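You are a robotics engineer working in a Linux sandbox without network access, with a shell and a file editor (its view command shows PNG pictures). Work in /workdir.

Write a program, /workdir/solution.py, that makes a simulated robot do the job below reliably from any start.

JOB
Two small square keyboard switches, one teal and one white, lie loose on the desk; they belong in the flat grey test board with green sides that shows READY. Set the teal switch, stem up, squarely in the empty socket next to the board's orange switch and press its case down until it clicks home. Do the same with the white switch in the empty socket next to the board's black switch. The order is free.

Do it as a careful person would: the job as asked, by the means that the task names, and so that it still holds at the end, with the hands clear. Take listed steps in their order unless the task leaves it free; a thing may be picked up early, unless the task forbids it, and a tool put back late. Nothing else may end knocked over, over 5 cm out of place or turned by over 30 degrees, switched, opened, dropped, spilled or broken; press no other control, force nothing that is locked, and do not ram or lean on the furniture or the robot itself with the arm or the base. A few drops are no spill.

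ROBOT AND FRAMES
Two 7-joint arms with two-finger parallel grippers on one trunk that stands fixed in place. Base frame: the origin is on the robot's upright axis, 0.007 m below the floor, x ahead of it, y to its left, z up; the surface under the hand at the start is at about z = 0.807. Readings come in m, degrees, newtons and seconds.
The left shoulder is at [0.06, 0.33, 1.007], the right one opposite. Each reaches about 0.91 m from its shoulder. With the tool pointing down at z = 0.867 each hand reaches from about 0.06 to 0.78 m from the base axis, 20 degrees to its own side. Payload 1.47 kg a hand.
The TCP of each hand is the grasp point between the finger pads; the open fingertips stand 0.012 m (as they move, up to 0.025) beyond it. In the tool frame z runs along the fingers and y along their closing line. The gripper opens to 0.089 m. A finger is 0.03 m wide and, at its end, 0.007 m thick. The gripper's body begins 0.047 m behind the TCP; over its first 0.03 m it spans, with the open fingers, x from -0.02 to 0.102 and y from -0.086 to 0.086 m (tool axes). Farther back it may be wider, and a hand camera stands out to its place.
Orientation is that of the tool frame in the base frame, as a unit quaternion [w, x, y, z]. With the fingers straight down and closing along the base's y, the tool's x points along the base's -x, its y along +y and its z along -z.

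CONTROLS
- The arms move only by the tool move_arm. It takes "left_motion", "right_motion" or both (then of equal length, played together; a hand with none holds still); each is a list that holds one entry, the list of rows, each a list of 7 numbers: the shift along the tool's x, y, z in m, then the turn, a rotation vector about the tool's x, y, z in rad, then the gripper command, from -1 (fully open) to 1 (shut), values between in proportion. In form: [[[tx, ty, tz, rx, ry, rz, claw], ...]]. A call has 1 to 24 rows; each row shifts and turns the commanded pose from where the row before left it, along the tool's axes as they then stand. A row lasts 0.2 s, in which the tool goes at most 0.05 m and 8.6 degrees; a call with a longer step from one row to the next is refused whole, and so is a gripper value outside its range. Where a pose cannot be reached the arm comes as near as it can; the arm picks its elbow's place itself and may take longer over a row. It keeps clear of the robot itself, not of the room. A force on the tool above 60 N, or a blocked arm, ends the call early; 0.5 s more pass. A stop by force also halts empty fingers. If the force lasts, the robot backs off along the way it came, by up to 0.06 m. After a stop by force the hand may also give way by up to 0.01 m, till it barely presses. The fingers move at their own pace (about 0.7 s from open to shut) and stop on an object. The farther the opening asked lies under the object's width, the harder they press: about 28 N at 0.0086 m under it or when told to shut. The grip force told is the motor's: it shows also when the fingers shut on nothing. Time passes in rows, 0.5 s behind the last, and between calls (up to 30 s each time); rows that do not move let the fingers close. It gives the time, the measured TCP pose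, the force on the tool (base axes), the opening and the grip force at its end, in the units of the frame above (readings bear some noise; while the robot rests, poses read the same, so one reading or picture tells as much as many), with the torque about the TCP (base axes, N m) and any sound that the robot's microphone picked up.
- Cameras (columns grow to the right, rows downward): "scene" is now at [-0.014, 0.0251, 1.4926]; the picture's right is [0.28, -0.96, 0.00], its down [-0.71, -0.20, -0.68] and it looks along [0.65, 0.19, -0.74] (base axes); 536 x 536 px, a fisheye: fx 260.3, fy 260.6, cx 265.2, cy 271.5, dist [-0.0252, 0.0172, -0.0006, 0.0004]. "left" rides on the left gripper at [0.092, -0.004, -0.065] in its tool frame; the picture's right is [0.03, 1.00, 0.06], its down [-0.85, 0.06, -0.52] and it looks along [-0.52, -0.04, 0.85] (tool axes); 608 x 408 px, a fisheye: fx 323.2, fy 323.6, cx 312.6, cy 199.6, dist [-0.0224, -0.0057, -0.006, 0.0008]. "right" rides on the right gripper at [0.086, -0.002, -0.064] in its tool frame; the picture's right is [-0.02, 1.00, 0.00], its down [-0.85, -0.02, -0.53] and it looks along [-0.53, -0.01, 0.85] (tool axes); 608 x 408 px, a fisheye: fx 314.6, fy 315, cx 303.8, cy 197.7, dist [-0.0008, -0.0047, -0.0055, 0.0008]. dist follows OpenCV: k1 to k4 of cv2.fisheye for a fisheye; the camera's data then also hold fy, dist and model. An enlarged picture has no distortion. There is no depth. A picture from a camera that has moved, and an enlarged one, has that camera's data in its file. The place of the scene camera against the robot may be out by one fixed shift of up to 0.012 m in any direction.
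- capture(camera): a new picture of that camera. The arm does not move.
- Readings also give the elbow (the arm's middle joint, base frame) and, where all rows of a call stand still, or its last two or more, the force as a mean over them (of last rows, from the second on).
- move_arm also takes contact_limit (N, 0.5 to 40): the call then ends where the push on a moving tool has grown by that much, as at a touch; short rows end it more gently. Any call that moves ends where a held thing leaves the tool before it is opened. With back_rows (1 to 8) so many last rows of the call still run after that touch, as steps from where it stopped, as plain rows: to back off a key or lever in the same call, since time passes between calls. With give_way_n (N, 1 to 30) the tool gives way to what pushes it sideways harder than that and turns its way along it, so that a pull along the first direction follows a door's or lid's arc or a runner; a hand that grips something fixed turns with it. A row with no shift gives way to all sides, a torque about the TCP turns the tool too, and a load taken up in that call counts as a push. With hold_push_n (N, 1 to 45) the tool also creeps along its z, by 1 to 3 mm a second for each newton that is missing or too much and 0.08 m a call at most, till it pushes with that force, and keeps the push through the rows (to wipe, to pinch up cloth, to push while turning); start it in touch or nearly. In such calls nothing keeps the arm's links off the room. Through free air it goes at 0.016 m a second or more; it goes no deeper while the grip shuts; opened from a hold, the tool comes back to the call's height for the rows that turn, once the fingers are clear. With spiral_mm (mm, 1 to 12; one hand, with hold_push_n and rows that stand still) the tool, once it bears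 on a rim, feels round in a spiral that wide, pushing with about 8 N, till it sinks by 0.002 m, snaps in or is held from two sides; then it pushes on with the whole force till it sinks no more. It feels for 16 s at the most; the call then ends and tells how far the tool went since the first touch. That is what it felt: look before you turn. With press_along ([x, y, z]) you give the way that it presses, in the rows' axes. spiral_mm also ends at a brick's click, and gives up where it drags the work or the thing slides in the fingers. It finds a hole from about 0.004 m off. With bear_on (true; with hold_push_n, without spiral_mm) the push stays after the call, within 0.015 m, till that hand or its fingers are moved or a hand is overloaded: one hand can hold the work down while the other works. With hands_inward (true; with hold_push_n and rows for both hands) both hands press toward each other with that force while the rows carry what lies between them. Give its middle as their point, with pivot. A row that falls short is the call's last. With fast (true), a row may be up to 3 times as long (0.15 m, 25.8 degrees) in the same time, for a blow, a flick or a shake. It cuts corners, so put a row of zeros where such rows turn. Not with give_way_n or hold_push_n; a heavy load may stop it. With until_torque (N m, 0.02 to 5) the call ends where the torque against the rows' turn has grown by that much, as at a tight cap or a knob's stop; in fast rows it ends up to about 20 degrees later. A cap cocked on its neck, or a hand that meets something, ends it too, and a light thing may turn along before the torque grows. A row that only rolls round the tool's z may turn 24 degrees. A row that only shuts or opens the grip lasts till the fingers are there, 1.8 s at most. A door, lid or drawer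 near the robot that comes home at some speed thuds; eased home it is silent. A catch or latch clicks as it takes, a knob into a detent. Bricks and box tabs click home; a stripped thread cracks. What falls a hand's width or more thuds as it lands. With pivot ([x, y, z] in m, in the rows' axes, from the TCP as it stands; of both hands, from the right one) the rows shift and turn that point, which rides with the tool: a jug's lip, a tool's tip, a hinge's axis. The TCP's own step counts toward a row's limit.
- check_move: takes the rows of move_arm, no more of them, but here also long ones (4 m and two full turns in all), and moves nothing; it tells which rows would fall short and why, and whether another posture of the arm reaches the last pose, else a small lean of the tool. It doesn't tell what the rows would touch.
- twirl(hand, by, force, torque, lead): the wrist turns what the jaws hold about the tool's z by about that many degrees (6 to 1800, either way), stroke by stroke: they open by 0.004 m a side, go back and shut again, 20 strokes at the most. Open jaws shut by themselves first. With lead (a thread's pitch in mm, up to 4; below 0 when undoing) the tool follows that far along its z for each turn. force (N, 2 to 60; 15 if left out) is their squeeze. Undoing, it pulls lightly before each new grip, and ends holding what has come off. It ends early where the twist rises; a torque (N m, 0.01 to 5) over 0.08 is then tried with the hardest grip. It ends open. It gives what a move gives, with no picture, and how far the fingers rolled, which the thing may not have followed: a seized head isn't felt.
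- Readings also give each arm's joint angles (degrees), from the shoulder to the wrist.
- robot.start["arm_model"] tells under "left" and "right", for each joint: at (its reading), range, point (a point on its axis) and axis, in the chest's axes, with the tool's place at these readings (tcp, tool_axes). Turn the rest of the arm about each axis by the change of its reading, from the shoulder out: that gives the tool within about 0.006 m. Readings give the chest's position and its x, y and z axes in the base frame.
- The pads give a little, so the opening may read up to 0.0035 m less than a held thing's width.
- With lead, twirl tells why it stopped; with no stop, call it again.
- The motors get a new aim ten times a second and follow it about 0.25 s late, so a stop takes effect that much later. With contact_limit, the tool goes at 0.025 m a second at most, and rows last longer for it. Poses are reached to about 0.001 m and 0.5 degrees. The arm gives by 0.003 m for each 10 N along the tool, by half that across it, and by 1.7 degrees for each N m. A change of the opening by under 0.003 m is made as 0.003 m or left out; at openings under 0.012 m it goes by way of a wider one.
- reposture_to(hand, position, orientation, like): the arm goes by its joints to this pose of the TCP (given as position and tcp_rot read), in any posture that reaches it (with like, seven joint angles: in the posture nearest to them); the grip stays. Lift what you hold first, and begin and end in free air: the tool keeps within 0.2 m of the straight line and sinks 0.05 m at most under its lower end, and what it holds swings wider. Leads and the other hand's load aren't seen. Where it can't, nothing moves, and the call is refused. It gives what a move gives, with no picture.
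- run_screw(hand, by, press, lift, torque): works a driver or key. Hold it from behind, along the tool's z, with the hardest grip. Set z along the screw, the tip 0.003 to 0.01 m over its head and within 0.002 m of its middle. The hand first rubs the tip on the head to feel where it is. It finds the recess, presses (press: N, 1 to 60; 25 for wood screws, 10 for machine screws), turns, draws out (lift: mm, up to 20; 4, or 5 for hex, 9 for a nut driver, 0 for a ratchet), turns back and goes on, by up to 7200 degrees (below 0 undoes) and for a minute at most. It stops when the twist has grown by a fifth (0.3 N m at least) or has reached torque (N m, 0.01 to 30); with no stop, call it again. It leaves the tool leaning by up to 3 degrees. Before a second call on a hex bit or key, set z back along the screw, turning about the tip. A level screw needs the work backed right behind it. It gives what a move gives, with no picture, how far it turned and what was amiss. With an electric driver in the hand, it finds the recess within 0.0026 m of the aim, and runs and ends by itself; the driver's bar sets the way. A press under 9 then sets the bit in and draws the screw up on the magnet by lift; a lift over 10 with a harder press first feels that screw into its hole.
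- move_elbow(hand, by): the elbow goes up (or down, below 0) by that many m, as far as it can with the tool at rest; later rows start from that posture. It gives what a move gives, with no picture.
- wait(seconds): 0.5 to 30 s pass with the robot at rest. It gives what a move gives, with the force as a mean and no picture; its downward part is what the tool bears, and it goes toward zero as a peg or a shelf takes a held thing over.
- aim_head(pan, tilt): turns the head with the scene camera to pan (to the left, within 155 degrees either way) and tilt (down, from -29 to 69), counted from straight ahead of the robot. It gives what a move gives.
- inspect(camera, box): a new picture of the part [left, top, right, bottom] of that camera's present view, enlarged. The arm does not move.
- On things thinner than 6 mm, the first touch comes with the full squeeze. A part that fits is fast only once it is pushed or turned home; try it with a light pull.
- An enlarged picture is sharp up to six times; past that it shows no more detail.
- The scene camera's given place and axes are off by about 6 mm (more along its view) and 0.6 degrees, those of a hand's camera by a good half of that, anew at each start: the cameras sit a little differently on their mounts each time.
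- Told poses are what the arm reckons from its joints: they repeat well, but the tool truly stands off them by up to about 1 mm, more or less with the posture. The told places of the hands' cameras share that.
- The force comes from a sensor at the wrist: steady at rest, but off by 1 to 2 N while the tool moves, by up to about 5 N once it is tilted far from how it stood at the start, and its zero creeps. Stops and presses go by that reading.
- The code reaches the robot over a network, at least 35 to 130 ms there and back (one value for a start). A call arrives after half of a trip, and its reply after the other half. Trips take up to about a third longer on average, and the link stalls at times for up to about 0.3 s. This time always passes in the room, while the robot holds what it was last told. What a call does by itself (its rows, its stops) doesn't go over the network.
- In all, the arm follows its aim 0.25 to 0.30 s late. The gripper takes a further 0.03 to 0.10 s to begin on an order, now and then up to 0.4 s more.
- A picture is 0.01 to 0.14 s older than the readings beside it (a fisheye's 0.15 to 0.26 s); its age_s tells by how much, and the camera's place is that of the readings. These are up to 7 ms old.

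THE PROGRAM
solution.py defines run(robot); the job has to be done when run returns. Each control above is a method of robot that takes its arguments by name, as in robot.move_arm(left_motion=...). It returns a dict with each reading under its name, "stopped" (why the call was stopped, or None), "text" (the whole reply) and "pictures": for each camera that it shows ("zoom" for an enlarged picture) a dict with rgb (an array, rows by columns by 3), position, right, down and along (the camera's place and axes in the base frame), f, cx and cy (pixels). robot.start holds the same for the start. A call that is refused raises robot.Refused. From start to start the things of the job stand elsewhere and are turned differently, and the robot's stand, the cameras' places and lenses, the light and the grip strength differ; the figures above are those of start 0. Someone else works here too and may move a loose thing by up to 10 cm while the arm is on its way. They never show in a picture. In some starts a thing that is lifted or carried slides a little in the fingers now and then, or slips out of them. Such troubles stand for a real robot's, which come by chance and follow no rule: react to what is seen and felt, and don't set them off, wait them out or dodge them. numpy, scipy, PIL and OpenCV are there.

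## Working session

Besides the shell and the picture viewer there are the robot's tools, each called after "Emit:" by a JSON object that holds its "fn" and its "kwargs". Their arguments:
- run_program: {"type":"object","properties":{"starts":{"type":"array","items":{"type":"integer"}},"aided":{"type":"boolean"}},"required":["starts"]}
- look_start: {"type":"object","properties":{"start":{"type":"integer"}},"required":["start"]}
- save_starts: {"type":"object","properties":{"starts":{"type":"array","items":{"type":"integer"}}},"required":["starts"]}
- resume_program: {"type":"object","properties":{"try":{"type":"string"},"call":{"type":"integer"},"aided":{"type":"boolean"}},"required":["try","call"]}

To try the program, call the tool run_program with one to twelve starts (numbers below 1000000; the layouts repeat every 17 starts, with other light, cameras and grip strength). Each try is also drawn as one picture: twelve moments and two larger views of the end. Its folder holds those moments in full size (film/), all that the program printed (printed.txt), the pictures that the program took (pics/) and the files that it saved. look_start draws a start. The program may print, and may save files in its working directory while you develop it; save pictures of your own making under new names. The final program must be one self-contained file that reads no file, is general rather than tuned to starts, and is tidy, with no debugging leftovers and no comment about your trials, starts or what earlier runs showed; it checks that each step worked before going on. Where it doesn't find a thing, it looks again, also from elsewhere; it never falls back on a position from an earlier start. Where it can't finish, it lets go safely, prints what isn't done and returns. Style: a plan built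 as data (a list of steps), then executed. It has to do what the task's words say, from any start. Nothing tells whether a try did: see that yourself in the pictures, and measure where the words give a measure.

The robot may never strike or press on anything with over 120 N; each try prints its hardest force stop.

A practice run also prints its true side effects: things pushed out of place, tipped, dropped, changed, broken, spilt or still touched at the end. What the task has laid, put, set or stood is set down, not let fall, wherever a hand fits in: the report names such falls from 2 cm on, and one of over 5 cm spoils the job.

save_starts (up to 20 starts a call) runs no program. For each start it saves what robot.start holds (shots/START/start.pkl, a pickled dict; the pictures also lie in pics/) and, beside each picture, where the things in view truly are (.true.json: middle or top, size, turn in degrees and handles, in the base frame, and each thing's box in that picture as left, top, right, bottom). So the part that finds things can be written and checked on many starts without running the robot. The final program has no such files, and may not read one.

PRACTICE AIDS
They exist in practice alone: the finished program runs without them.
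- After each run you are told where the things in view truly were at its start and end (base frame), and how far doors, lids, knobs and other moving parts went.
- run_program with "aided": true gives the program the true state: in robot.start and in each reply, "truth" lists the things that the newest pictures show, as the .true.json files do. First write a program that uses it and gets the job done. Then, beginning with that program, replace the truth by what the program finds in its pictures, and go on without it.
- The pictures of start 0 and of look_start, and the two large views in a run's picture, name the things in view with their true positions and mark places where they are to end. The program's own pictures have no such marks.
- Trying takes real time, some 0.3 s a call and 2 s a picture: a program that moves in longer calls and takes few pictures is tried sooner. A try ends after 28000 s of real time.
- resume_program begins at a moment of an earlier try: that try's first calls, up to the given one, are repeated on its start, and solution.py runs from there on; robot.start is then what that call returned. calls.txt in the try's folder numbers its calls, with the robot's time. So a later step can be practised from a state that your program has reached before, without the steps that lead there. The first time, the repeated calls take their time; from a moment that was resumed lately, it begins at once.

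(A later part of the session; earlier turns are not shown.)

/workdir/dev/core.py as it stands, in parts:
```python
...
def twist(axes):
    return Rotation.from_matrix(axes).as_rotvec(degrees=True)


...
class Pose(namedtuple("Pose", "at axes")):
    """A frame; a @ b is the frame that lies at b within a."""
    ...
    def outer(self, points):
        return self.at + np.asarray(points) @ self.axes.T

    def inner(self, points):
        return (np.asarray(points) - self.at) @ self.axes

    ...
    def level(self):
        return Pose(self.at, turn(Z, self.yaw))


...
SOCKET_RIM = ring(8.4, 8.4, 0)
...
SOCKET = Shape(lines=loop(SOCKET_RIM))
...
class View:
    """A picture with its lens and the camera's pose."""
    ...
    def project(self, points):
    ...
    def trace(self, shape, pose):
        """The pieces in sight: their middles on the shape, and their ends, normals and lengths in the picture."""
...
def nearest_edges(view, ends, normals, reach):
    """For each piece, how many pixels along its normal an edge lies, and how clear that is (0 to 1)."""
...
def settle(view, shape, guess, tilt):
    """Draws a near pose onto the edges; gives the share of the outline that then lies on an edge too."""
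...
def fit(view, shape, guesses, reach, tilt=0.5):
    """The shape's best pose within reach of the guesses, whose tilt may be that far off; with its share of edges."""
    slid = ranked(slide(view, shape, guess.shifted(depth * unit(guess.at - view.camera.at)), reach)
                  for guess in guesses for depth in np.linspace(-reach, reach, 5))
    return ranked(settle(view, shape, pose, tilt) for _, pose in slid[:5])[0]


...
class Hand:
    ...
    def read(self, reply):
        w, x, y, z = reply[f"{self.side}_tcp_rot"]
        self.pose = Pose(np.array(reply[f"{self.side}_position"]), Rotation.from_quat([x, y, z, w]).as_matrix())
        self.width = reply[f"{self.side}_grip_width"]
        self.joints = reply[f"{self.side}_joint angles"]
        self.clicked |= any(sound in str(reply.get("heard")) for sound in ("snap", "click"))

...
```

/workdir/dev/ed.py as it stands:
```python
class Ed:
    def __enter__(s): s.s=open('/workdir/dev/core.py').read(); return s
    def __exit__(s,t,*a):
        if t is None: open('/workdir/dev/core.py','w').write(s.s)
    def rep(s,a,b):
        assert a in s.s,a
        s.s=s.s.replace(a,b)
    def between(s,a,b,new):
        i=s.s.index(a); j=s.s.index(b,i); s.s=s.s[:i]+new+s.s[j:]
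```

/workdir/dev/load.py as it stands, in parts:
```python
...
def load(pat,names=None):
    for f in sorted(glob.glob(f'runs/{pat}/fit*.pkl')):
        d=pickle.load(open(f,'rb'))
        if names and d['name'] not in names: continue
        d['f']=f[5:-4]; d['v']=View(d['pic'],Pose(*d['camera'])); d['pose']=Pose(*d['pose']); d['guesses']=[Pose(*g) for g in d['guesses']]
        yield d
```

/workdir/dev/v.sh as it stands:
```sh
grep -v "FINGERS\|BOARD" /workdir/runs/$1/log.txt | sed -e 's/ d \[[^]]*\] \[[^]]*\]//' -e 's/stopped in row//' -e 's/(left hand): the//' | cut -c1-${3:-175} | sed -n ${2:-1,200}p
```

```bash
cd /workdir && sh dev/v.sh 021_start35 1,1000 210 | grep -n -B5 "SETBACK" | head -70; sh dev/v.sh 021_start35 1,1000 210 | grep WAY
```

```text
24-  fit7 SOCKET 0.95 at [426.6   1.8 814.1] yaw 18.7 tilt 1.7 err [ 0.9  0.2 -0.9] yaw -0.3
25-  fit8 HELD_SWITCH 0.94 at [431.1   3.3 834.9] yaw 18.8 tilt 0.3 err [0.1 0.3 0.1] yaw -0.2 truetilt 1
26-    33 l 4  41.0 [0.4268, 0.0019, 0.8484] F [0.0, 0.2, -0.4] w 0.0148 27.9 J [80, 17, -40, 121, 15, 46, -130]  
27-    34 l 7 CL 42.7 [0.4271, 0.0014, 0.8437] F [0.2, 0.3, 0.4] w 0.0148 28.0 J [80, 18, -40, 121, 15, 46, -130]  5  force on the tool changed by as much as was asked; the c 
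28-    35 l 4  44.4 [0.4311, 0.0029, 0.8659] F [0.1, 0.1, -0.5] w 0.0 22.5 J [80, 16, -40, 119, 13, 50, -129]  4  held thing left the tool; the commanded pose is now the  
29:SETBACK set the teal switch in its socket it slipped out of the fingers
--
94-  fit34 SOCKET 0.95 at [427.8   1.8 814.2] yaw 18.2 tilt 1.5 err [ 0.   0.1 -0.8] yaw 0.2
95-  fit35 HELD_SWITCH 0.91 at [432.4   3.5 834.6] yaw 18.6 tilt 0.1 err [ 0.4 -0.6 -0.2] yaw -0.4 truetilt 1
96-    109 l 4  173.3 [0.4284, 0.0024, 0.8494] F [0.2, 0.2, -0.6] w 0.0148 28.0 J [153, -44, -102, 118, -51, 63, -85]  
97-    110 l 7 CL 174.8 [0.4285, 0.0022, 0.8463] F [0.3, 0.2, -0.4] w 0.0148 28.2 J [154, -44, -102, 118, -51, 62, -85]  5  force on the tool changed by as much as was asked; the c 
98-    111 l 4  176.5 [0.4321, 0.0032, 0.8673] F [0.3, 0.1, -0.5] w 0.0 21.8 J [152, -44, -100, 116, -49, 65, -87]  4  held thing left the tool; the commanded pose is now the  
99:SETBACK set the teal switch in its socket it slipped out of the fingers
--
173-  fit67 SOCKET 1.00 at [ 464.6 -111.1  815.4] yaw 18.1 tilt 1.1 err [0.8 0.3 0.4] yaw 0.1
174-  fit68 HELD_SWITCH 0.91 at [ 471.9 -106.5  836.3] yaw 18.0 tilt 0.6 err [-0.  -0.4 -0.5] yaw 0.0 truetilt 1
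175-    189 l 4  312.2 [0.4726, -0.1061, 0.8659] F [0.5, 0.6, -0.4] w 0.0153 27.6 J [175, -75, -89, 88, -76, 91, -79]  
176-    190 l 4  313.2 [0.4716, -0.1068, 0.8617] F [0.5, 0.7, -0.4] w 0.0153 27.4 J [175, -76, -89, 88, -76, 91, -78]  
177-    191 l 3  314.3 [0.4707, -0.1076, 0.8583] F [0.5, 0.7, -0.4] w 0.0153 28.2 J [175, -76, -90, 88, -76, 90, -78]  
178:SETBACK set the white switch in its socket the arm does not reach
--
205-  fit74 SOCKET 1.00 at [ 463.5 -111.   815.7] yaw 108.0 tilt 0.9 err [-0.3  0.4  0.7] yaw -0.0
206-  fit75 HELD_SWITCH 0.95 at [ 466.4 -106.4  835.6] yaw 108.1 tilt 0.5 err [-0.6 -0.3 -0.2] yaw 0.1 truetilt 1
207-    224 l 4  362.9 [0.4668, -0.1062, 0.8586] F [0.4, 0.6, -0.8] w 0.0148 27.1 J [175, -72, -93, 89, -71, 87, 11]  
208-    225 l 3  363.9 [0.4663, -0.1065, 0.8564] F [0.5, 0.6, -0.7] w 0.0148 27.6 J [175, -73, -92, 89, -73, 88, 12]  
209-    226 l 3  365.0 [0.4664, -0.1066, 0.8547] F [0.4, 0.6, -0.7] w 0.0148 27.6 J [175, -73, -92, 89, -73, 88, 12]  
210:SETBACK set the white switch in its socket the arm does not reach
--
234-STEP set the white switch in its socket
235-    254 l 4  406.3 [0.5272, 0.119, 0.8688] F [0.6, 0.5, -0.9] w 0.0148 28.0 J [135, -81, -80, 118, -86, 92, -107]  
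236-    255 l 15  409.9 [0.4723, -0.1039, 0.868] F [0.5, 0.6, -0.6] w 0.0148 27.1 J [175, -71, -92, 92, -78, 89, -76]  
237-    256 l 2  411.0 [0.4716, -0.104, 0.8681] F [0.5, 0.7, -0.6] w 0.0148 26.9 J [175, -71, -92, 92, -78, 89, -75]  
238-    257 l 2  412.0 [0.4716, -0.104, 0.8681] F [0.6, 0.7, -0.6] w 0.0148 28.1 J [175, -70, -92, 92, -79, 89, -75]  
239:SETBACK set the white switch in its socket the arm does not reach
--
263-STEP set the white switch in its socket
264-    286 l 4  452.6 [0.5273, 0.1182, 0.868] F [0.7, 0.4, -0.7] w 0.0148 27.8 J [134, -76, -82, 118, -83, 88, -107]  
265-    287 l 22  456.7 [0.4759, -0.0669, 0.8678] F [0.7, 0.5, -0.5] w 0.0148 28.2 J [175, -72, -91, 87, -73, 98, -8]  
266-    288 l 4  457.5 [0.4758, -0.0669, 0.8677] F [0.7, 0.5, -0.5] w 0.0148 28.3 J [175, -72, -91, 87, -73, 98, -8]  
267-    289 l 4  458.5 [0.4752, -0.0682, 0.8678] F [0.7, 0.5, -0.5] w 0.0148 28.0 J [176, -72, -91, 87, -73, 98, -8]  
268:SETBACK set the white switch in its socket the arm does not reach
--
292-STEP set the white switch in its socket
293-    317 l 4  498.6 [0.5264, 0.1185, 0.8698] F [0.8, 0.4, -0.9] w 0.0148 27.2 J [132, -80, -80, 124, -92, 89, -104]  
294-    318 l 15  502.0 [0.4735, -0.1013, 0.8697] F [0.6, 0.5, -0.6] w 0.0148 28.2 J [175, -72, -90, 95, -86, 93, -72]  
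295-    319 l 3  503.1 [0.4748, -0.1019, 0.8704] F [0.7, 0.4, -0.7] w 0.0148 28.0 J [176, -70, -92, 95, -84, 91, -72]  
296-    320 l 3  504.1 [0.4746, -0.102, 0.8704] F [0.8, 0.6, -0.8] w 0.0148 27.8 J [175, -70, -92, 95, -84, 90, -72]  
297:SETBACK set the white switch in its socket the arm does not reach
  WAY left cost 23 effort 23 from [637.4 138.3 827.6] yaw 8 tilt 180 to [427.4   1.6 845.6] yaw 19 tilt 180; switch tilt 0 -> 0
  WAY left cost 113 effort 113 from [415.   -7.5 846.6] yaw -48 tilt 170 to [634.6 155.5 823.9] yaw 100 tilt 125; switch tilt 90 -> 26
  WAY left cost 22 effort 22 from [636.1 144.  826.5] yaw 10 tilt 179 to [428.7   2.2 845.9] yaw 18 tilt 180; switch tilt 1 -> 0
  WAY left cost 13 effort 13 from [429.    2.7 843.5] yaw 18 tilt 179 to [429.5   2.6 846. ] yaw 18 tilt 180; switch tilt 1 -> 0
  WAY left cost 32 effort 32 from [528.9 121.8 826.2] yaw -0 tilt 179 to [ 467.3 -109.8  845.8] yaw 18 tilt 180; switch tilt 1 -> 0
  WAY left cost 108 effort 108 from [528.2 121.6 827.8] yaw -0 tilt 179 to [ 467.2 -109.8  845.8] yaw 108 tilt 180; switch tilt 1 -> 0
  WAY left cost 152 effort 152 from [529.1 120.9 829.6] yaw -0 tilt 171 to [ 467.3 -109.8  847.8] yaw 18 tilt 172; switch tilt 1 -> 0
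  WAY left cost 228 effort 228 from [528.6 120.2 829.9] yaw -0 tilt 171 to [ 466.8 -109.7  847.6] yaw 108 tilt 172; switch tilt 1 -> 0
  WAY left cost 257 effort 257 from [528.4 120.1 830.9] yaw -1 tilt 164 to [ 467.  -110.   848.6] yaw 18 tilt 165; switch tilt 1 -> 0
  WAY right cost 318 effort 68 from [528.5 120.2 827.5] yaw -1 tilt 179 to [ 467.2 -109.7  845.7] yaw 18 tilt 180; switch tilt 1 -> 0
```

```bash
cd /workdir && for r in runs/021_*; do echo $r; grep -h "BOARD\|SOCKET\|HELD\| CL " $r/log.txt | sed -e 's/ d \[[^]]*\] \[[^]]*\]//' -e 's/J \[[^]]*\]//' | cut -c1-130; done | head -120
```

```text
runs/021_start13
  fit1 BOARD 0.74 at [ 546.8 -117.6  819.7] yaw 55.4 tilt 0.8 err [ 0.8  0.4 -0.3] yaw 0.4
    37 l 13 CL 99.6 [0.7419, 0.0964, 0.832] F [0.1, -0.4, 0.2] w 0.0245 0.0   
  fit22 SOCKET 1.00 at [ 499.4 -158.6  819.8] yaw 55.4 tilt 0.5 err [ 0.1 -0.1 -0.2] yaw 0.4
  fit23 HELD_SWITCH 0.93 at [ 503.  -155.3  838.7] yaw 55.4 tilt 0.1 err [ 0.  -0.2 -0.1] yaw 0.4 truetilt 0
    46 l 7 CL 113.2 [0.4994, -0.1588, 0.8497] F [0.2, -0.6, 0.4] w 0.0147 27.8  stopped in row 6 (left hand): the force on the too
  fit25 BOARD 0.75 at [ 542.4 -113.1  820. ] yaw 55.3 tilt 0.8 err [ 1.4  0.9 -0. ] yaw 0.3
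    74 l 13 CL 150.7 [0.6269, 0.0923, 0.8296] F [-0.1, -0.7, 0.2] w 0.0241 0.1   
  fit30 SOCKET 1.00 at [563.1 -55.2 819.3] yaw 55.2 tilt 0.4 err [ 0.   1.  -0.7] yaw 0.2
  fit31 HELD_SWITCH 0.75 at [566.6 -51.2 840.7] yaw 54.9 tilt 0.3 err [-0.4  0.9 -1.1] yaw -0.1 truetilt 0
    84 l 7 CL 163.1 [0.5634, -0.0548, 0.8473] F [0.0, -0.4, 0.5] w 0.015 28.0  stopped in row 6 (left hand): the force on the tool
runs/021_start14
  fit1 BOARD 0.84 at [622.7 -91.7 826.7] yaw 73.7 tilt 0.1 err [ 0.7  0.3 -0.3] yaw -0.3
    36 l 13 CL 88.0 [0.7019, 0.0897, 0.8404] F [0.1, 0.1, 0.2] w 0.024 0.2   
  fit20 SOCKET 1.00 at [ 591.3 -145.5  827.5] yaw -16.4 tilt 0.4 err [0.3 0.  0.5] yaw -0.4
  fit21 HELD_SWITCH 0.90 at [ 595.7 -146.   846.7] yaw -16.3 tilt 0.2 err [ 0.7 -0.  -0.1] yaw -0.3 truetilt 0
    46 l 7 CL 102.5 [0.5932, -0.146, 0.8582] F [-0.4, -0.2, 1.0] w 0.0147 27.8  stopped in row 6 (left hand): the force on the too
  fit23 BOARD 0.84 at [623.9 -91.5 827.1] yaw 73.7 tilt 0.3 err [1.9 0.5 0.1] yaw -0.3
    73 l 13 CL 137.7 [0.6083, 0.1097, 0.8379] F [0.0, -0.2, 0.1] w 0.024 0.1   
  fit28 SOCKET 1.00 at [625.3 -30.2 827.4] yaw -16.4 tilt 0.4 err [1.2 0.  0.4] yaw -0.4
  fit29 HELD_SWITCH 0.80 at [630.1 -29.4 847.6] yaw -16.4 tilt 0.9 err [ 1.1  0.4 -0.2] yaw -0.4 truetilt 1
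    83 l 7 CL 150.3 [0.6269, -0.0306, 0.8552] F [-0.6, 0.0, 1.1] w 0.0147 27.7  stopped in row 7 (left hand): the force on the too
runs/021_start3
  fit1 BOARD 0.83 at [486.8 -29.5 816.3] yaw 105.1 tilt 0.4 err [0.8 1.5 0.3] yaw 0.1
    24 l 13 CL 42.4 [0.5506, 0.1629, 0.8273] F [0.3, -0.3, -0.1] w 0.024 0.0   
  fit9 SOCKET 1.00 at [486.9 -92.4 816.5] yaw 14.9 tilt 0.7 err [-0.1  0.4  0.5] yaw -0.1
  fit10 HELD_SWITCH 0.88 at [491.7 -91.2 836.4] yaw 14.4 tilt 0.3 err [-0.3 -0.2  0.6] yaw 0.4 truetilt 0
    34 l 7 CL 55.7 [0.4874, -0.0927, 0.8449] F [-0.4, -0.5, 0.6] w 0.0147 27.9  stopped in row 6 (left hand): the force on the too
  fit12 BOARD 0.81 at [487.  -29.7 816.2] yaw 105.4 tilt 0.5 err [2.  1.3 0.2] yaw 0.4
    60 l 13 CL 86.6 [0.4406, 0.1463, 0.827] F [-0.4, 0.0, 0.2] w 0.024 0.0   
  fit17 SOCKET 1.00 at [455.4  23.2 816.4] yaw 15.3 tilt 0.6 err [0.4 0.1 0.4] yaw 0.3
  fit18 HELD_SWITCH 0.87 at [460.7  24.6 836.6] yaw 15.6 tilt 0.1 err [-0.3 -0.4 -0.2] yaw 0.6 truetilt 0
    70 l 7 CL 98.1 [0.456, 0.023, 0.8449] F [0.0, -0.6, 0.1] w 0.0153 27.9  stopped in row 6 (left hand): the force on the tool ch
runs/021_start35
  fit1 BOARD 0.82 at [432.5 -60.1 815. ] yaw -71.3 tilt 0.5 err [ 1.5 -0.1  0. ] yaw -0.3
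    23 l 13 CL 28.5 [0.6362, 0.1388, 0.8257] F [0.0, 0.0, -0.3] w 0.0239 0.0   
  fit7 SOCKET 0.95 at [426.6   1.8 814.1] yaw 18.7 tilt 1.7 err [ 0.9  0.2 -0.9] yaw -0.3
  fit8 HELD_SWITCH 0.94 at [431.1   3.3 834.9] yaw 18.8 tilt 0.3 err [0.1 0.3 0.1] yaw -0.2 truetilt 1
    34 l 7 CL 42.7 [0.4271, 0.0014, 0.8437] F [0.2, 0.3, 0.4] w 0.0148 28.0  stopped in row 5 (left hand): the force on the tool c
  fit9 BOARD 0.81 at [433.5 -59.4 815.1] yaw -71.6 tilt 0.7 err [1.5 0.6 0.1] yaw 0.4
    62 l 13 CL 105.7 [0.4138, -0.0078, 0.8448] F [0.3, 0.1, -0.4] w 0.0248 0.1   
    69 l 24 CL 122.5 [0.6341, 0.1548, 0.8268] F [0.5, 0.0, 0.2] w 0.0148 27.9  stopped in row 24 (left hand): the force on the too
    84 l 13 CL 143.7 [0.6368, 0.1436, 0.8253] F [0.4, 0.0, -0.5] w 0.0239 0.2   
  fit28 SOCKET 0.95 at [427.8   1.7 814.3] yaw 18.3 tilt 1.6 err [ 0.1  0.  -0.7] yaw 0.3
  fit29 HELD_SWITCH 0.94 at [432.9   3.1 834.2] yaw 18.5 tilt 0.1 err [-0.1  0.1  0.4] yaw 0.5 truetilt 1
    95 l 7 CL 157.8 [0.4287, 0.0016, 0.8464] F [0.3, 0.1, -0.2] w 0.0148 28.3  stopped in row 5 (left hand): the force on the tool
  fit30 SOCKET 0.95 at [427.9   1.8 814. ] yaw 18.2 tilt 1.8 err [ 0.2  0.1 -1. ] yaw 0.2
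  fit31 HELD_SWITCH 0.92 at [431.7   3.4 834.9] yaw 18.5 tilt 0.1 err [-0.3 -0.6  0.1] yaw 0.5 truetilt 1
    100 l 7 CL 163.4 [0.4283, 0.0022, 0.8464] F [0.4, 0.2, -0.2] w 0.0148 27.9  stopped in row 5 (left hand): the force on the too
  fit32 SOCKET 0.94 at [428.4   1.9 813.7] yaw 18.3 tilt 2.0 err [ 0.6  0.2 -1.3] yaw 0.3
  fit33 HELD_SWITCH 0.92 at [432.3   3.2 834.7] yaw 18.0 tilt 0.1 err [ 0.3  0.2 -0.1] yaw 0.0 truetilt 1
    105 l 7 CL 169.1 [0.4293, 0.0023, 0.8465] F [0.1, 0.5, -0.1] w 0.0148 28.1  stopped in row 5 (left hand): the force on the too
  fit34 SOCKET 0.95 at [427.8   1.8 814.2] yaw 18.2 tilt 1.5 err [ 0.   0.1 -0.8] yaw 0.2
  fit35 HELD_SWITCH 0.91 at [432.4   3.5 834.6] yaw 18.6 tilt 0.1 err [ 0.4 -0.6 -0.2] yaw -0.4 truetilt 1
    110 l 7 CL 174.8 [0.4285, 0.0022, 0.8463] F [0.3, 0.2, -0.4] w 0.0148 28.2  stopped in row 5 (left hand): the force on the too
  fit36 BOARD 0.80 at [434.2 -59.1 815.1] yaw -71.6 tilt 0.9 err [2.2 0.9 0.1] yaw 0.4
    144 l 13 CL 258.9 [0.4264, 0.0019, 0.8435] F [0.3, 0.5, -0.5] w 0.0239 0.0   
  fit59 SOCKET 1.00 at [427.5   1.9 814.6] yaw 18.3 tilt 1.5 err [-0.3  0.2 -0.4] yaw 0.3
  fit60 HELD_SWITCH 0.94 at [432.7   4.3 835. ] yaw 19.0 tilt 0.6 err [-0.3  0.3  0.2] yaw 0.0 truetilt 1
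    154 l 7 CL 269.5 [0.4278, 0.0019, 0.8438] F [0.4, 0.5, 0.2] w 0.0148 27.9  stopped in row 6 (left hand): the force on the tool
  fit62 BOARD 0.80 at [434.4 -57.4 815.4] yaw -71.9 tilt 1.1 err [3.4 1.6 0.4] yaw 0.1
    181 l 13 CL 302.6 [0.5262, 0.1208, 0.8248] F [0.2, 0.6, -0.4] w 0.0239 0.1   
  fit67 SOCKET 1.00 at [ 464.6 -111.1  815.4] yaw 18.1 tilt 1.1 err [0.8 0.3 0.4] yaw 0.1
  fit68 HELD_SWITCH 0.91 at [ 471.9 -106.5  836.3] yaw 18.0 tilt 0.6 err [-0.  -0.4 -0.5] yaw 0.0 truetilt 1
    194 l 24 CL 324.8 [0.5262, 0.1199, 0.825] F [0.7, 0.8, 0.3] w 0.0148 27.9  stopped in row 24 (left hand): the force on the too
  fit69 BOARD 0.80 at [434.3 -57.5 815.4] yaw -71.9 tilt 1.0 err [3.3 1.5 0.4] yaw 0.1
    215 l 13 CL 350.4 [0.5268, 0.1195, 0.8262] F [0.4, 0.7, -0.5] w 0.0239 0.1   
  fit74 SOCKET 1.00 at [ 463.5 -111.   815.7] yaw 108.0 tilt 0.9 err [-0.3  0.4  0.7] yaw -0.0
  fit75 HELD_SWITCH 0.95 at [ 466.4 -106.4  835.6] yaw 108.1 tilt 0.5 err [-0.6 -0.3 -0.2] yaw 0.1 truetilt 1
    229 l 24 CL 377.0 [0.5272, 0.1195, 0.8261] F [0.6, 0.7, -0.5] w 0.0148 27.7  stopped in row 24 (left hand): the force on the t
  fit76 BOARD 0.81 at [434.3 -57.4 815.5] yaw -71.9 tilt 1.0 err [3.3 1.6 0.5] yaw 0.1
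    250 l 13 CL 402.6 [0.5273, 0.1192, 0.8281] F [0.6, 0.5, -0.7] w 0.0239 0.1   
    260 l 24 CL 421.9 [0.5268, 0.1187, 0.8293] F [0.7, 0.7, -0.3] w 0.0148 28.3  stopped in row 24 (left hand): the force on the t
  fit81 BOARD 0.81 at [434.  -57.4 815.4] yaw -72.0 tilt 1.0 err [3.  1.6 0.4] yaw 0.0
    282 l 13 CL 448.9 [0.527, 0.1186, 0.8279] F [0.5, 0.4, -0.6] w 0.0239 0.1   
    292 l 24 CL 469.2 [0.527, 0.1189, 0.828] F [0.8, 0.5, 0.0] w 0.0148 28.4  stopped in row 24 (left hand): the force on the tool
  fit86 BOARD 0.80 at [434.  -57.6 815.2] yaw -71.9 tilt 0.9 err [3.  1.4 0.2] yaw 0.1
    313 l 13 CL 494.8 [0.527, 0.1188, 0.8292] F [0.7, 0.3, -0.8] w 0.0239 0.1   
    323 l 24 CL 514.0 [0.5267, 0.1185, 0.8292] F [0.4, 0.7, 2.0] w 0.0148 27.2   
    324 l 5 CL 515.2 [0.5267, 0.1185, 0.8293] F [0.8, 0.4, -0.1] w 0.0148 28.0  stopped in row 3 (left hand): the force on the too
  fit91 BOARD 0.81 at [434.3 -57.4 815.3] yaw -71.9 tilt 1.0 err [3.3 1.6 0.3] yaw 0.1
    347 r 13 CL 548.7 [0.5257, 0.1192, 0.8257] F [-0.4, -0.2, 0.3] w 0.0244 0.0   
  fit96 SOCKET 1.00 at [ 464.  -111.2  815.7] yaw 18.1 tilt 0.3 err [0.2 0.2 0.7] yaw 0.1
  fit97 HELD_SWITCH 0.80 at [ 470.7 -107.9  832.7] yaw 18.2 tilt 0.3 err [-0.3  0.1 -0.1] yaw 0.2 truetilt 0
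    357 r 7 CL 561.6 [0.464, -0.1105, 0.846] F [-0.4, -0.4, 0.0] w 0.0148 28.2  stopped in row 6 (right hand): the force on the to
```

```bash
cd /workdir && cat dev/m.py; cat dev/load.py; grep -n "SOCKET" dev/e24.py dev/core_v1.py | head
```

```text
import sys,cv2,numpy as np
ims=[];D=None
for a in sys.argv[1:]:
    if not a.isdigit(): D=a; continue
    im=cv2.imread(f'runs/{D}/fit{int(a):03d}.jpg'); ims.append(cv2.resize(im,(500,500),interpolation=cv2.INTER_AREA))
n=3 if len(ims)<=6 else 4
while len(ims)%n: ims.append(ims[0]*0)
cv2.imwrite('dev/a.png',np.vstack([np.hstack(ims[i:i+n]) for i in range(0,len(ims),n)]))
import sys; sys.path.insert(0,'dev')
import core
from core import *
import pickle,glob
np.set_printoptions(suppress=True,precision=2,linewidth=190)
def load(pat,names=None):
    for f in sorted(glob.glob(f'runs/{pat}/fit*.pkl')):
        d=pickle.load(open(f,'rb'))
        if names and d['name'] not in names: continue
        d['f']=f[5:-4]; d['v']=View(d['pic'],Pose(*d['camera'])); d['pose']=Pose(*d['pose']); d['guesses']=[Pose(*g) for g in d['guesses']]
        yield d
dev/e24.py:3:    e.between('SOCKET_WALLS =','\nSWITCH = Shape','')
dev/e24.py:4:    e.between('SOCKET = Shape(','BOARD = Shape','SOCKET = Shape(lines=loop(SOCKET_RIM))\n')
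dev/core_v1.py:153:SOCKET_PLACES = [MM * np.array([x, 15, 0]) for x in (-60, -20, 20, 60)]
dev/core_v1.py:154:SOCKET_RIM = ring(8.4, 8.4, 0)
dev/core_v1.py:155:SOCKET_WALLS = [wall for side in (-12.4, 12.4) for wall in (block(4, 20, -5, 0, x=side), block(20, 4, -5, 0, y=side))]
dev/core_v1.py:159:SOCKET = Shape(lines=loop(SOCKET_RIM) + loop(SOCKET_RIM - 3.95 * MM * Z), screens=SOCKET_WALLS)
dev/core_v1.py:160:BOARD = Shape([part + place - SEAT_DEPTH * Z for place in SOCKET_PLACES[1:3] for part in SWITCH_PARTS[1:2]],
dev/core_v1.py:162:                                    *(SOCKET_RIM + place for place in SOCKET_PLACES)) for line in loop(corners)],
dev/core_v1.py:540:            places = [Pose(board.outer(place), board.level.axes) for place in SOCKET_PLACES]
dev/core_v1.py:630:        share, seat = fit(view, SOCKET, [self.seat], 8 * MM)
```

```bash
cd /workdir && python3 dev/m.py 021_start35 7 28 32 59 67 021_start3 9
```

```text
(no output)
```

View /workdir/dev/a.png

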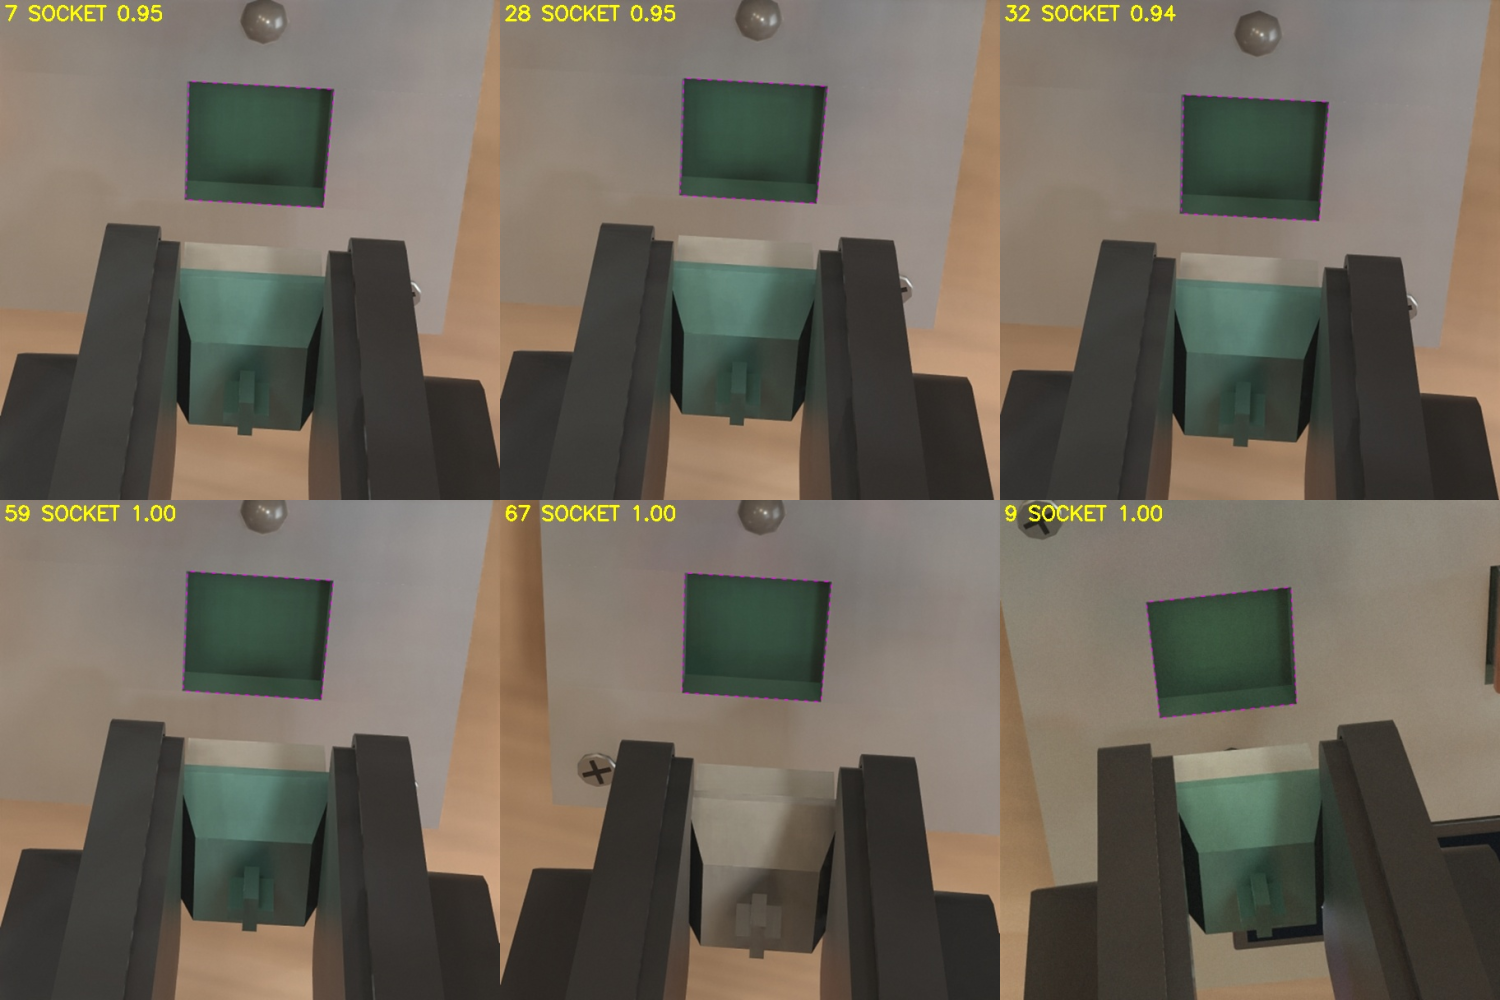

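```bash
cd /workdir && cat > dev/t30.py <<'E'
from load import *
import re,os
rows=[]
for lf in sorted(glob.glob('runs/*/log.txt')):
    D=os.path.dirname(lf); L=open(lf).read().split('\n')
    board=None;toolz=None;sock=held=None;desk=None;lastsw=None
    for i,l in enumerate(L):
        m=re.match(r'\s+fit(\d+) (\w+) ([\d.]+) at \[([^]]*)\]',l)
        if m:
            n,name,share,at=int(m[1]),m[2],float(m[3]),np.array(m[4].split(),float)
            if name=='BOARD': board=at[2]
            if name=='SWITCH': lastsw=at[2]
            if name=='SOCKET':
                f=f'{D}/fit{n:03d}.pkl'
                sock=at[2]; rim=np.nan; tl=np.nan
                if os.path.exists(f):
                    d=pickle.load(open(f,'rb')); v=View(d['pic'],Pose(*d['camera']))
                    s,p=settle(v,SOCKET,Pose(*d['pose']).level,0.5); rim=p.at[2]*1000; tl=p.tilt
                    s,p=settle(v,SOCKET,Pose(*d['pose']).level,5); free=p.at[2]*1000
            if name=='HELD_SWITCH': held=at[2]-toolz
            continue
        m=re.match(r'\s+(\d+) [lr] (\d+) (CL)? ([\d.]+) \[([^]]*)\]',l)
        if m:
            toolz=float(m[5].split(',')[2])*1000
            if m[3] and held is not None and sock is not None and board is not None and not np.isnan(rim):
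                foot=toolz+held
                ok=any('snap' in x for x in L[i:i+9])
                rows.append((D[5:],ok,foot-sock,foot-rim,foot-free,foot-board,foot-lastsw-20,tl)); held=None
for r in rows: print(r[0],r[1],np.array(r[2:]))
A=np.array([r[2:] for r in rows if r[1] or r[0]=='021_start35']); A=A[np.abs(A[:,4]+2)<4]
print(len(A),A.mean(0),A.std(0),A.min(0),A.max(0))
for w in [(0,1,0,1,0),(0,1,0,1,1),(0,0,0,1,1),(0,1,0,2,0)]:
    x=A[:,:5]@w/sum(w); print(w,x.mean(),x.std(),x.min(),x.max())
E
python3 dev/t30.py | tail -75
```

```text
010_start0 False [-2.1  -2.07 -2.07 -2.2  -2.4   0.53]
010_start0 True [-2.2  -2.11 -2.1  -2.6  -1.7   0.31]
010_start13 False [-2.4  -2.31 -2.28 -2.2  -2.1   0.81]
011_start13 False [-2.6  -2.47 -2.46 -2.3  -2.1   0.48]
011_start13 False [-2.2  -2.05 -2.04 -2.2  -1.6   0.33]
011_start14 False [-2.5  -2.51 -2.5  -2.   -2.    0.37]
011_start14 True [-2.5  -2.37 -2.36 -2.3  -1.7   0.47]
011_start2 True [-2.6  -2.42 -2.39 -2.3  -2.9   0.65]
011_start2 True [-2.5  -2.43 -2.4  -2.   -2.    0.79]
011_start31 False [-2.2  -2.07 -2.05 -3.3  -2.    0.58]
011_start31 False [-2.1  -2.02 -2.   -3.   -1.5   0.57]
011_start8 True [-2.3  -2.24 -2.22 -2.   -1.9   0.6 ]
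011_start8 True [-2.6  -2.57 -2.54 -2.2  -1.6   0.57]
011_start9 False [-0.2  -0.02  0.    0.4   0.3   0.63]
011_start9 True [-2.1  -1.98 -1.95 -1.6  -1.7   0.57]
011_start9 True [-2.2  -2.07 -2.05 -2.4  -2.1   1.07]
014_start14 True [-2.4  -2.24 -2.23 -1.7  -2.3   0.4 ]
014_start14 True [-2.6  -2.38 -2.36 -2.1  -1.6   0.41]
014_start35 True [-2.6  -1.98 -1.87 -2.3  -2.5   1.32]
014_start36 True [-2.4  -2.25 -2.24 -1.6  -2.    0.11]
014_start36 True [-2.4  -2.27 -2.28 -2.2  -1.9   0.18]
014_start38 True [2.4  2.52 2.59 0.3  0.1  1.26]
014_start38 True [-4.1  -3.93 -3.9  -3.3  -3.5   0.62]
014_start38 True [-2.4  -2.3  -2.27 -2.4  -1.9   0.74]
014_start39 True [-2.7  -2.6  -2.6  -2.2  -2.2   0.48]
014_start39 True [-2.6  -2.44 -2.42 -2.6  -1.8   0.58]
014_start40 True [-2.5  -1.69 -1.63 -2.2  -2.1   0.89]
014_start40 True [-2.3  -2.13 -2.1  -2.2  -1.9   0.57]
016_start34 True [-3.4  -3.13 -3.09 -3.2  -3.    0.79]
016_start34 True [-2.7  -2.46 -2.43 -3.3  -2.    0.75]
016_start35 True [-2.3  -2.03 -1.97 -2.   -1.9   1.23]
016_start37 True [-2.6  -2.77 -2.63 -4.4  -2.1   2.4 ]
016_start37 True [-2.9  -2.18 -2.32 -3.9  -2.5   2.8 ]
018_start35 True [-2.4  -2.3  -2.19 -2.2  -2.4   1.12]
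018_start35 True [-2.3  -2.18 -2.13 -2.5  -2.    1.2 ]
019_start41 True [-1.3  -0.98 -0.93 -1.1  -1.2   1.27]
019_start43 True [-2.3  -2.09 -2.07 -2.4  -2.    0.5 ]
019_start43 True [ -2.4   -2.42  -2.4   -2.1  -22.     0.7 ]
019_start48 True [ -3.1   -2.92  -2.9   -3.1  -22.7    0.64]
020_start41 True [-2.6  -2.02 -1.87 -2.3  -2.6   1.47]
021_start13 True [-2.   -2.   -1.98 -1.9  -2.1   0.54]
021_start13 True [-1.8  -1.83 -1.82 -2.5  -1.6   0.36]
021_start14 True [-2.1  -2.14 -2.12 -1.3  -1.9   0.44]
021_start14 True [-2.7  -2.66 -2.64 -2.4  -2.1   0.41]
021_start3 True [-2.4  -2.38 -2.35 -2.2  -2.2   0.65]
021_start3 True [-2.2  -2.22 -2.19 -2.   -1.7   0.57]
021_start35 False [-1.2  -1.2  -1.12 -2.1  -2.4   1.7 ]
021_start35 False [0.9  0.88 0.97 0.1  0.1  1.64]
021_start35 False [ 0.9   0.91  1.08 -0.2  -0.2   1.84]
021_start35 False [1.4  1.41 1.51 0.   0.   1.98]
021_start35 False [ 0.7   0.71  0.85 -0.2  -0.2   1.5 ]
021_start35 True [ -1.6   -1.61  -1.48  -2.1  -20.     1.53]
021_start35 False [-19.9  -19.87 -19.82 -19.9  -19.3    1.07]
021_start35 False [-20.2  -20.18 -20.14 -19.9  -19.9    0.9 ]
021_start35 True [-2.2  -2.18 -2.17 -1.8  -2.1   0.27]
42 [-1.98 -1.83 -1.78 -2.04 -1.84  0.9 ] [1.29 1.25 1.27 0.96 0.78 0.6 ] [-4.1  -3.93 -3.9  -4.4  -3.5   0.11] [2.4  2.52 2.59 0.3  0.1  2.8 ]
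(0, 1, 0, 1, 0) -1.9332920669704121 1.0589412921463495 -3.6132327494932497 1.4083717112752652
(0, 1, 0, 1, 1) -1.9023534414723313 0.9433082922727027 -3.5754884996621663 0.972247807516851
(0, 0, 0, 1, 1) -1.9404761904761796 0.8249269877676557 -3.400000000000034 0.19999999999998863
(0, 1, 0, 2, 0) -1.9690201081390044 1.014108115779652 -3.855837035337951 1.038914474183495
```

```bash
cd /workdir && cat > dev/t31.py <<'E'
from load import *
ims=[]
for d in list(load('021_start35',['SOCKET']))+list(load('018_start35',['SOCKET']))+list(load('016_start37',['SOCKET']))+list(load('014_start38',['SOCKET'])):
    v=d['v']; s,p=settle(v,SOCKET,d['pose'].level,5)
    mid,ends,nor,le=v.trace(SOCKET,p); off,cl=nearest_edges(v,ends,nor,3)
    print(d['f'],v.size,v.focal,v.centre,'age',d['pic'].get('age_s'),'z',p.at[2]*1000,'tw',twist(p.level.axes.T@p.axes),'cam',v.camera.inner(p.at)*1000)
    print('   ',np.round(off,1).tolist())
    if len(ims)<8 and d['f'][-3:] in('032','067'):
        for c in v.project(p.outer(SOCKET_RIM)):
            im=cv2.getRectSubPix(np.uint8(v.rgb),(60,60),tuple(map(float,c))); im=cv2.resize(im,(360,360),interpolation=cv2.INTER_NEAREST); cv2.circle(im,(180,180),2,(255,0,255),-1); ims.append(im[...,::-1])
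cv2.imwrite('dev/a.png',np.vstack([np.hstack(ims[:4]),np.hstack(ims[4:8])]))
E
python3 dev/t31.py
```

```text
021_start35/fit007 [608 608] [1463.3 1463.3] [258.7   1.8] age 0.194 z 814.0168370669822 tw [-0.24 -1.82  0.  ] cam [  5.32  17.15 143.04]
    [-0.0, 0.0, -0.0, -0.1, -0.2, 0.0, 0.2, 0.2, 0.2, -0.1, -2.5, -1.3, -1.3, -1.4, 0.0, 0.0, -0.0, -0.0, 0.0, -0.0, 0.0, -0.0, 0.0, 0.0, -0.0, -0.0, -0.0, -0.0, -0.1, -0.0, -0.0, -0.0, -0.0, -0.0, -0.0, 0.0, -0.0, -0.0, -0.0, 0.0, 0.1, 0.1, -0.0, 0.0, 0.0, -0.0, -0.0, 0.0, -0.0, 0.0, 0.0, -0.0, 0.0, -0.0, 0.0, 0.0]
021_start35/fit028 [608 608] [1437. 1437.] [249.5   6.2] age 0.171 z 814.2277447128876 tw [-0.04 -1.77  0.  ] cam [  5.55  16.43 141.73]
    [-0.1, 0.1, -0.2, 0.1, -2.5, 0.2, -0.0, 0.4, 0.4, 0.2, 0.2, -0.7, -1.2, -1.3, 0.0, 0.0, -0.0, -0.0, -0.0, -0.0, 0.0, 0.0, -0.0, 0.0, 0.0, -0.0, 0.0, -0.0, 0.0, 0.0, -0.0, 0.0, 0.0, 0.0, 0.0, -0.0, -0.0, 0.0, 0.0, -0.0, -0.0, -0.1, 0.0, 0.0, -0.0, 0.0, 0.0, -0.0, -0.0, 0.0, -0.0, -0.0, 0.0, -0.0, 0.0, 0.0]
021_start35/fit030 [608 608] [1468.1 1468.1] [258.9  16.2] age 0.194 z 813.8186385043815 tw [-0.12 -2.02  0.  ] cam [  4.9   16.91 143.31]
    [-0.1, -0.3, -0.2, 0.1, 0.0, 0.2, 0.2, 0.2, 0.2, -0.5, -2.5, -1.2, -1.4, -1.6, 0.0, 0.0, 0.0, -0.0, -0.0, 0.0, -0.0, 0.0, 0.0, -0.0, 0.0, -0.0, -0.0, 0.0, -0.0, -0.1, -0.0, -0.0, -0.0, -0.0, 0.0, 0.0, -0.0, 0.0, 0.0, 0.1, 0.0, 0.0, 0.0, -0.0, -0.0, -0.0, 0.0, 0.0, -0.0, -0.0, 0.0, -0.0, 0.0, 0.0, -0.0, 0.0]
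021_start35/fit032 [608 608] [1469.6 1469.6] [253.6  20.8] age 0.193 z 813.5938042098599 tw [-0.08 -2.12  0.  ] cam [  5.22  16.84 143.39]
    [-2.3, -0.1, 0.0, 0.0, -0.1, -2.5, -0.1, 0.2, 0.3, 0.3, 0.3, -1.3, -1.5, -1.7, 0.0, -0.0, 0.0, -0.0, 0.0, 0.0, -0.0, -0.0, -0.0, 0.0, -0.0, 0.0, -0.0, -0.0, -0.0, 0.0, 0.0, 0.0, -0.0, 0.0, 0.0, -0.0, 0.0, 0.0, -0.0, -0.0, -0.0, 0.0, 0.0, 0.0, 0.0, -0.0, -0.0, -0.0, -0.0, -0.0, -0.0, 0.0, -0.0, 0.0, 0.0, 0.0]
021_start35/fit034 [608 608] [1469.6 1469.6] [253.6  20.8] age 0.193 z 814.0505917420959 tw [-0.16 -1.64  0.  ] cam [  5.07  16.47 142.57]
    [-0.4, 0.1, -2.5, 0.1, 0.5, 0.6, 0.6, 0.7, 0.7, -0.7, -0.4, -0.6, -0.5, -0.7, 0.0, 0.0, 0.0, -0.0, -0.0, 0.0, 0.0, -0.0, 0.0, -0.0, -0.0, -0.0, -0.0, 0.0, -0.1, -0.2, -0.1, -0.1, -0.0, -0.0, -0.0, -0.0, 0.0, 0.1, 0.1, 0.1, 0.1, 0.1, 0.0, -0.0, 0.0, -0.0, -0.0, 0.0, 0.0, -0.0, -0.0, 0.0, -0.0, 0.0, 0.0, 0.0]
021_start35/fit059 [608 608] [1461.7 1461.7] [264.   -2.8] age 0.19 z 814.4844074256375 tw [-0.07 -1.68  0.  ] cam [  4.57  16.47 142.19]
    [-0.9, -0.3, 0.2, -0.2, -0.1, 0.2, 0.1, 0.4, 0.4, 0.4, 0.1, -0.3, -0.9, -0.9, -0.0, 0.0, 0.0, 0.0, -0.0, -0.0, 0.0, -0.0, -0.0, 0.0, -0.0, -0.0, 0.0, 0.0, -0.1, 0.0, 0.0, 0.0, 0.0, -0.0, -0.0, 0.0, 0.1, 0.0, -0.0, -0.1, -0.0, -0.0, 0.0, 0.0, -0.0, -0.0, -0.0, -0.0, 0.0, -0.0, 0.0, -0.0, -0.0, 0.0, 0.0, -0.0]
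021_start35/fit067 [608 608] [1446.2 1446.2] [274.4  25.3] age 0.173 z 815.3185984314368 tw [ 0.05 -1.14 -0.  ] cam [  3.35  13.86 139.8 ]
    [-0.0, -0.0, 0.0, 0.0, 0.0, 0.0, -0.1, -0.1, 0.1, 0.0, -0.0, -0.1, 0.0, 0.0, 0.0, -0.0, -0.0, -0.0, 0.0, 0.0, -0.0, 0.0, 0.0, -0.0, -0.0, -0.0, 0.0, -0.0, -0.0, -0.1, -0.0, 0.1, 0.0, 0.1, 0.1, 0.0, -0.0, -0.0, 0.0, -0.0, -0.0, -0.1, 0.0, -0.0, 0.0, 0.0, -0.0, -0.0, 0.0, 0.0, -0.0, 0.0, 0.0, -0.0, 0.0, 0.0]
021_start35/fit074 [608 608] [1464.9 1464.9] [248.8   6.3] age 0.197 z 815.639380296993 tw [ 0.19 -0.95 -0.  ] cam [  9.23  18.46 142.08]
    [-0.1, 0.0, 0.0, 0.1, -0.0, 0.0, 0.1, -0.0, -0.0, 0.1, 0.0, 0.0, 0.0, -0.2, -0.1, -0.0, -0.0, 0.0, -0.0, -0.0, 0.0, 0.0, -0.0, 0.0, 0.0, 0.0, 0.0, 0.0, -0.0, -0.0, 0.0, 0.0, 0.0, -0.0, -0.0, 0.0, 0.0, -0.0, 0.0, 0.0, 0.0, 0.0, 0.1, 0.1, 0.0, -0.0, 0.0, 0.0, -0.0, -0.0, -0.1, -0.0, 0.0, -0.0, 0.0, 0.0]
021_start35/fit096 [608 608] [1457. 1457.] [362.4 -65.3] age 0.236 z 815.6732604454137 tw [ 0.02 -0.29 -0.  ] cam [ -4.4   22.16 143.6 ]
    [0.0, 0.0, 0.0, -0.0, -0.1, 0.0, -0.0, -0.0, 0.0, 0.0, -0.1, -0.0, 0.1, 0.1, -0.0, -0.0, 0.0, -0.0, 0.0, -0.0, 0.0, -0.0, -0.0, -0.0, -0.0, 0.0, 0.0, -0.0, -0.1, 0.0, -0.1, 0.1, 0.1, 0.0, 0.0, 0.0, 0.1, -0.0, 0.0, -0.0, 0.0, -0.1, 0.0, 0.0, -0.0, -0.0, -0.1, -0.0, 0.0, -0.0, -0.0, -0.1, 0.0, 0.0, 0.0, 0.0]
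018_start35/fit013 [608 608] [1482.4 1482.4] [263.4 -22. ] age 0.167 z 814.9932205072575 tw [-0.08 -1.24  0.  ] cam [  4.67  19.29 144.7 ]
    [-0.1, 1.2, 0.2, -0.2, 0.7, -0.2, -0.3, -0.2, 0.2, -0.0, 0.1, -0.1, 0.1, -0.1, -0.0, 0.0, -0.0, 0.0, 0.0, -0.0, 0.0, -0.0, 0.0, -0.0, 0.0, 0.0, -0.0, 0.0, -0.0, -0.1, -0.0, 0.0, -0.0, -0.0, -0.0, -0.0, 0.0, 0.0, 0.0, 0.1, -0.0, 0.0, 0.0, -0.0, 0.0, -0.0, -0.0, 0.0, -0.0, 0.0, -0.0, -0.0, -0.0, 0.0, -0.0, 0.0]
018_start35/fit021 [608 608] [1480.8 1480.8] [258.5 -22. ] age 0.178 z 815.0250717495817 tw [ 0.01 -1.28 -0.  ] cam [  4.76  18.24 143.16]
    [-0.1, -0.2, -0.0, -0.1, 0.1, 0.2, -0.0, 0.1, 0.1, 0.2, 0.3, -0.2, -0.1, -0.1, -0.0, -0.0, 0.0, 0.0, 0.0, 0.0, -0.0, 0.0, 0.0, -0.0, -0.0, -0.0, -0.0, -0.0, 0.1, 0.0, -0.0, -0.0, 0.0, -0.0, -0.0, 0.0, 0.0, -0.1, -0.0, 0.0, -0.0, -0.1, -0.0, 0.0, -0.0, -0.0, -0.0, -0.0, 0.0, 0.0, -0.0, 0.0, -0.0, -0.0, 0.0, -0.0]
016_start37/fit008 [608 608] [1443.1 1443.1] [372.8  41.1] age 0.238 z 817.933763062103 tw [-0.16 -2.59  0.  ] cam [ -8.04  17.63 146.29]
    [-0.1, -0.2, -0.1, -0.0, -0.1, -0.2, 0.0, 0.1, 0.1, 0.2, 0.3, 0.2, 0.8, -0.7, -0.1, -0.0, -0.0, -0.0, 0.0, 0.0, 0.0, -0.0, 0.0, -0.0, 0.0, -0.0, -0.0, 0.0, 3.1, -0.4, -0.2, 0.3, 0.2, 0.1, 0.1, 0.0, 0.0, -0.0, -0.0, -0.1, -0.2, -0.3, 0.1, -0.0, -0.0, 0.0, -0.0, 0.0, -0.0, 0.1, -0.1, 0.0, -0.1, 0.0, -0.0, 0.0]
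016_start37/fit016 [608 608] [1420.5 1420.5] [371.7  50. ] age 0.236 z 815.7207686204387 tw [0.22 2.97 0.01] cam [ -5.7   13.41 141.78]
    [0.1, 0.2, 0.2, 0.1, -0.1, 0.1, 0.2, 0.2, -0.2, -0.1, -0.2, -0.3, -0.4, -0.5, 0.0, 0.0, 0.0, 0.1, -0.0, -0.0, 0.0, -0.0, 0.0, 0.0, -0.0, 0.0, -0.0, -0.0, -0.3, -0.2, -0.3, -0.2, -0.1, -0.1, -0.0, -0.0, 0.1, 0.1, 0.1, 0.2, 0.3, 0.2, -0.0, -0.0, -0.0, -0.0, 0.0, -0.0, -0.0, -0.0, -0.0, -0.0, 0.0, 0.0, 0.1, 0.0]
014_start38/fit006 [608 608] [1404.4 1404.4] [394.5  50.6] age 0.188 z 824.813487300982 tw [ 0.35 -1.34 -0.  ] cam [ -6.24  14.16 141.2 ]
    [-0.3, 0.3, -0.0, -0.2, 0.0, -0.1, -0.1, 0.1, 0.2, 0.1, 0.1, 0.1, 3.2, 2.7, 0.1, 0.1, 0.0, 0.1, 0.1, -0.0, -0.0, 0.0, 0.0, -0.0, -0.1, -0.0, 0.0, -0.5, 0.1, 0.0, 0.1, 0.1, 0.1, 0.0, 0.0, -0.1, -0.1, -0.1, -0.0, -0.1, -0.0, -0.0, -0.1, -0.1, -0.0, -0.1, -0.0, 0.0, -0.1, 0.0, -0.0, 0.0, 0.1, 0.1, 0.1, 0.1]
014_start38/fit008 [608 608] [1407.3 1407.3] [389.9  55.2] age 0.195 z 827.7013015617342 tw [-0.06 -0.66  0.  ] cam [ -6.65  13.35 135.81]
    [0.0, 0.0, 0.0, -0.0, -0.0, 0.0, -0.0, -0.1, -0.1, -0.1, -0.1, 0.0, 0.1, 0.2, -0.0, -0.0, -0.1, -0.0, -0.0, -0.1, -0.1, -0.1, 0.1, 0.0, -0.0, 0.0, 0.1, 0.2, 0.0, -0.1, -0.0, 0.0, 0.0, 0.0, -0.0, -0.0, 0.0, -0.0, 0.0, 0.0, -0.0, -0.0, 0.1, 0.1, 0.0, 0.1, -0.0, 0.0, -0.0, -0.0, -0.0, -0.1, -0.1, -0.1, -0.1, -0.0]
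014_start38/fit016 [608 608] [1410.2 1410.2] [384.8  59.7] age 0.188 z 827.2720202747631 tw [ 0.13 -0.78 -0.  ] cam [ -6.01  12.15 137.42]
    [0.0, -0.0, -0.0, 0.0, -0.0, 0.0, 0.0, -0.1, 0.0, -0.0, 0.0, -0.0, 0.0, 0.0, 0.0, 0.0, -0.0, 0.0, -0.0, 0.0, -0.0, -0.0, -0.0, -0.0, -0.0, 0.0, 0.0, 0.0, -0.1, -0.1, 0.0, 0.0, 0.0, 0.0, 0.1, 0.0, -0.1, 0.0, -0.0, -0.0, -0.0, 0.0, 0.0, 0.0, 0.0, -0.0, -0.0, -0.0, 0.0, -0.1, -0.0, 0.0, -0.0, -0.1, 0.0, 0.0]
```

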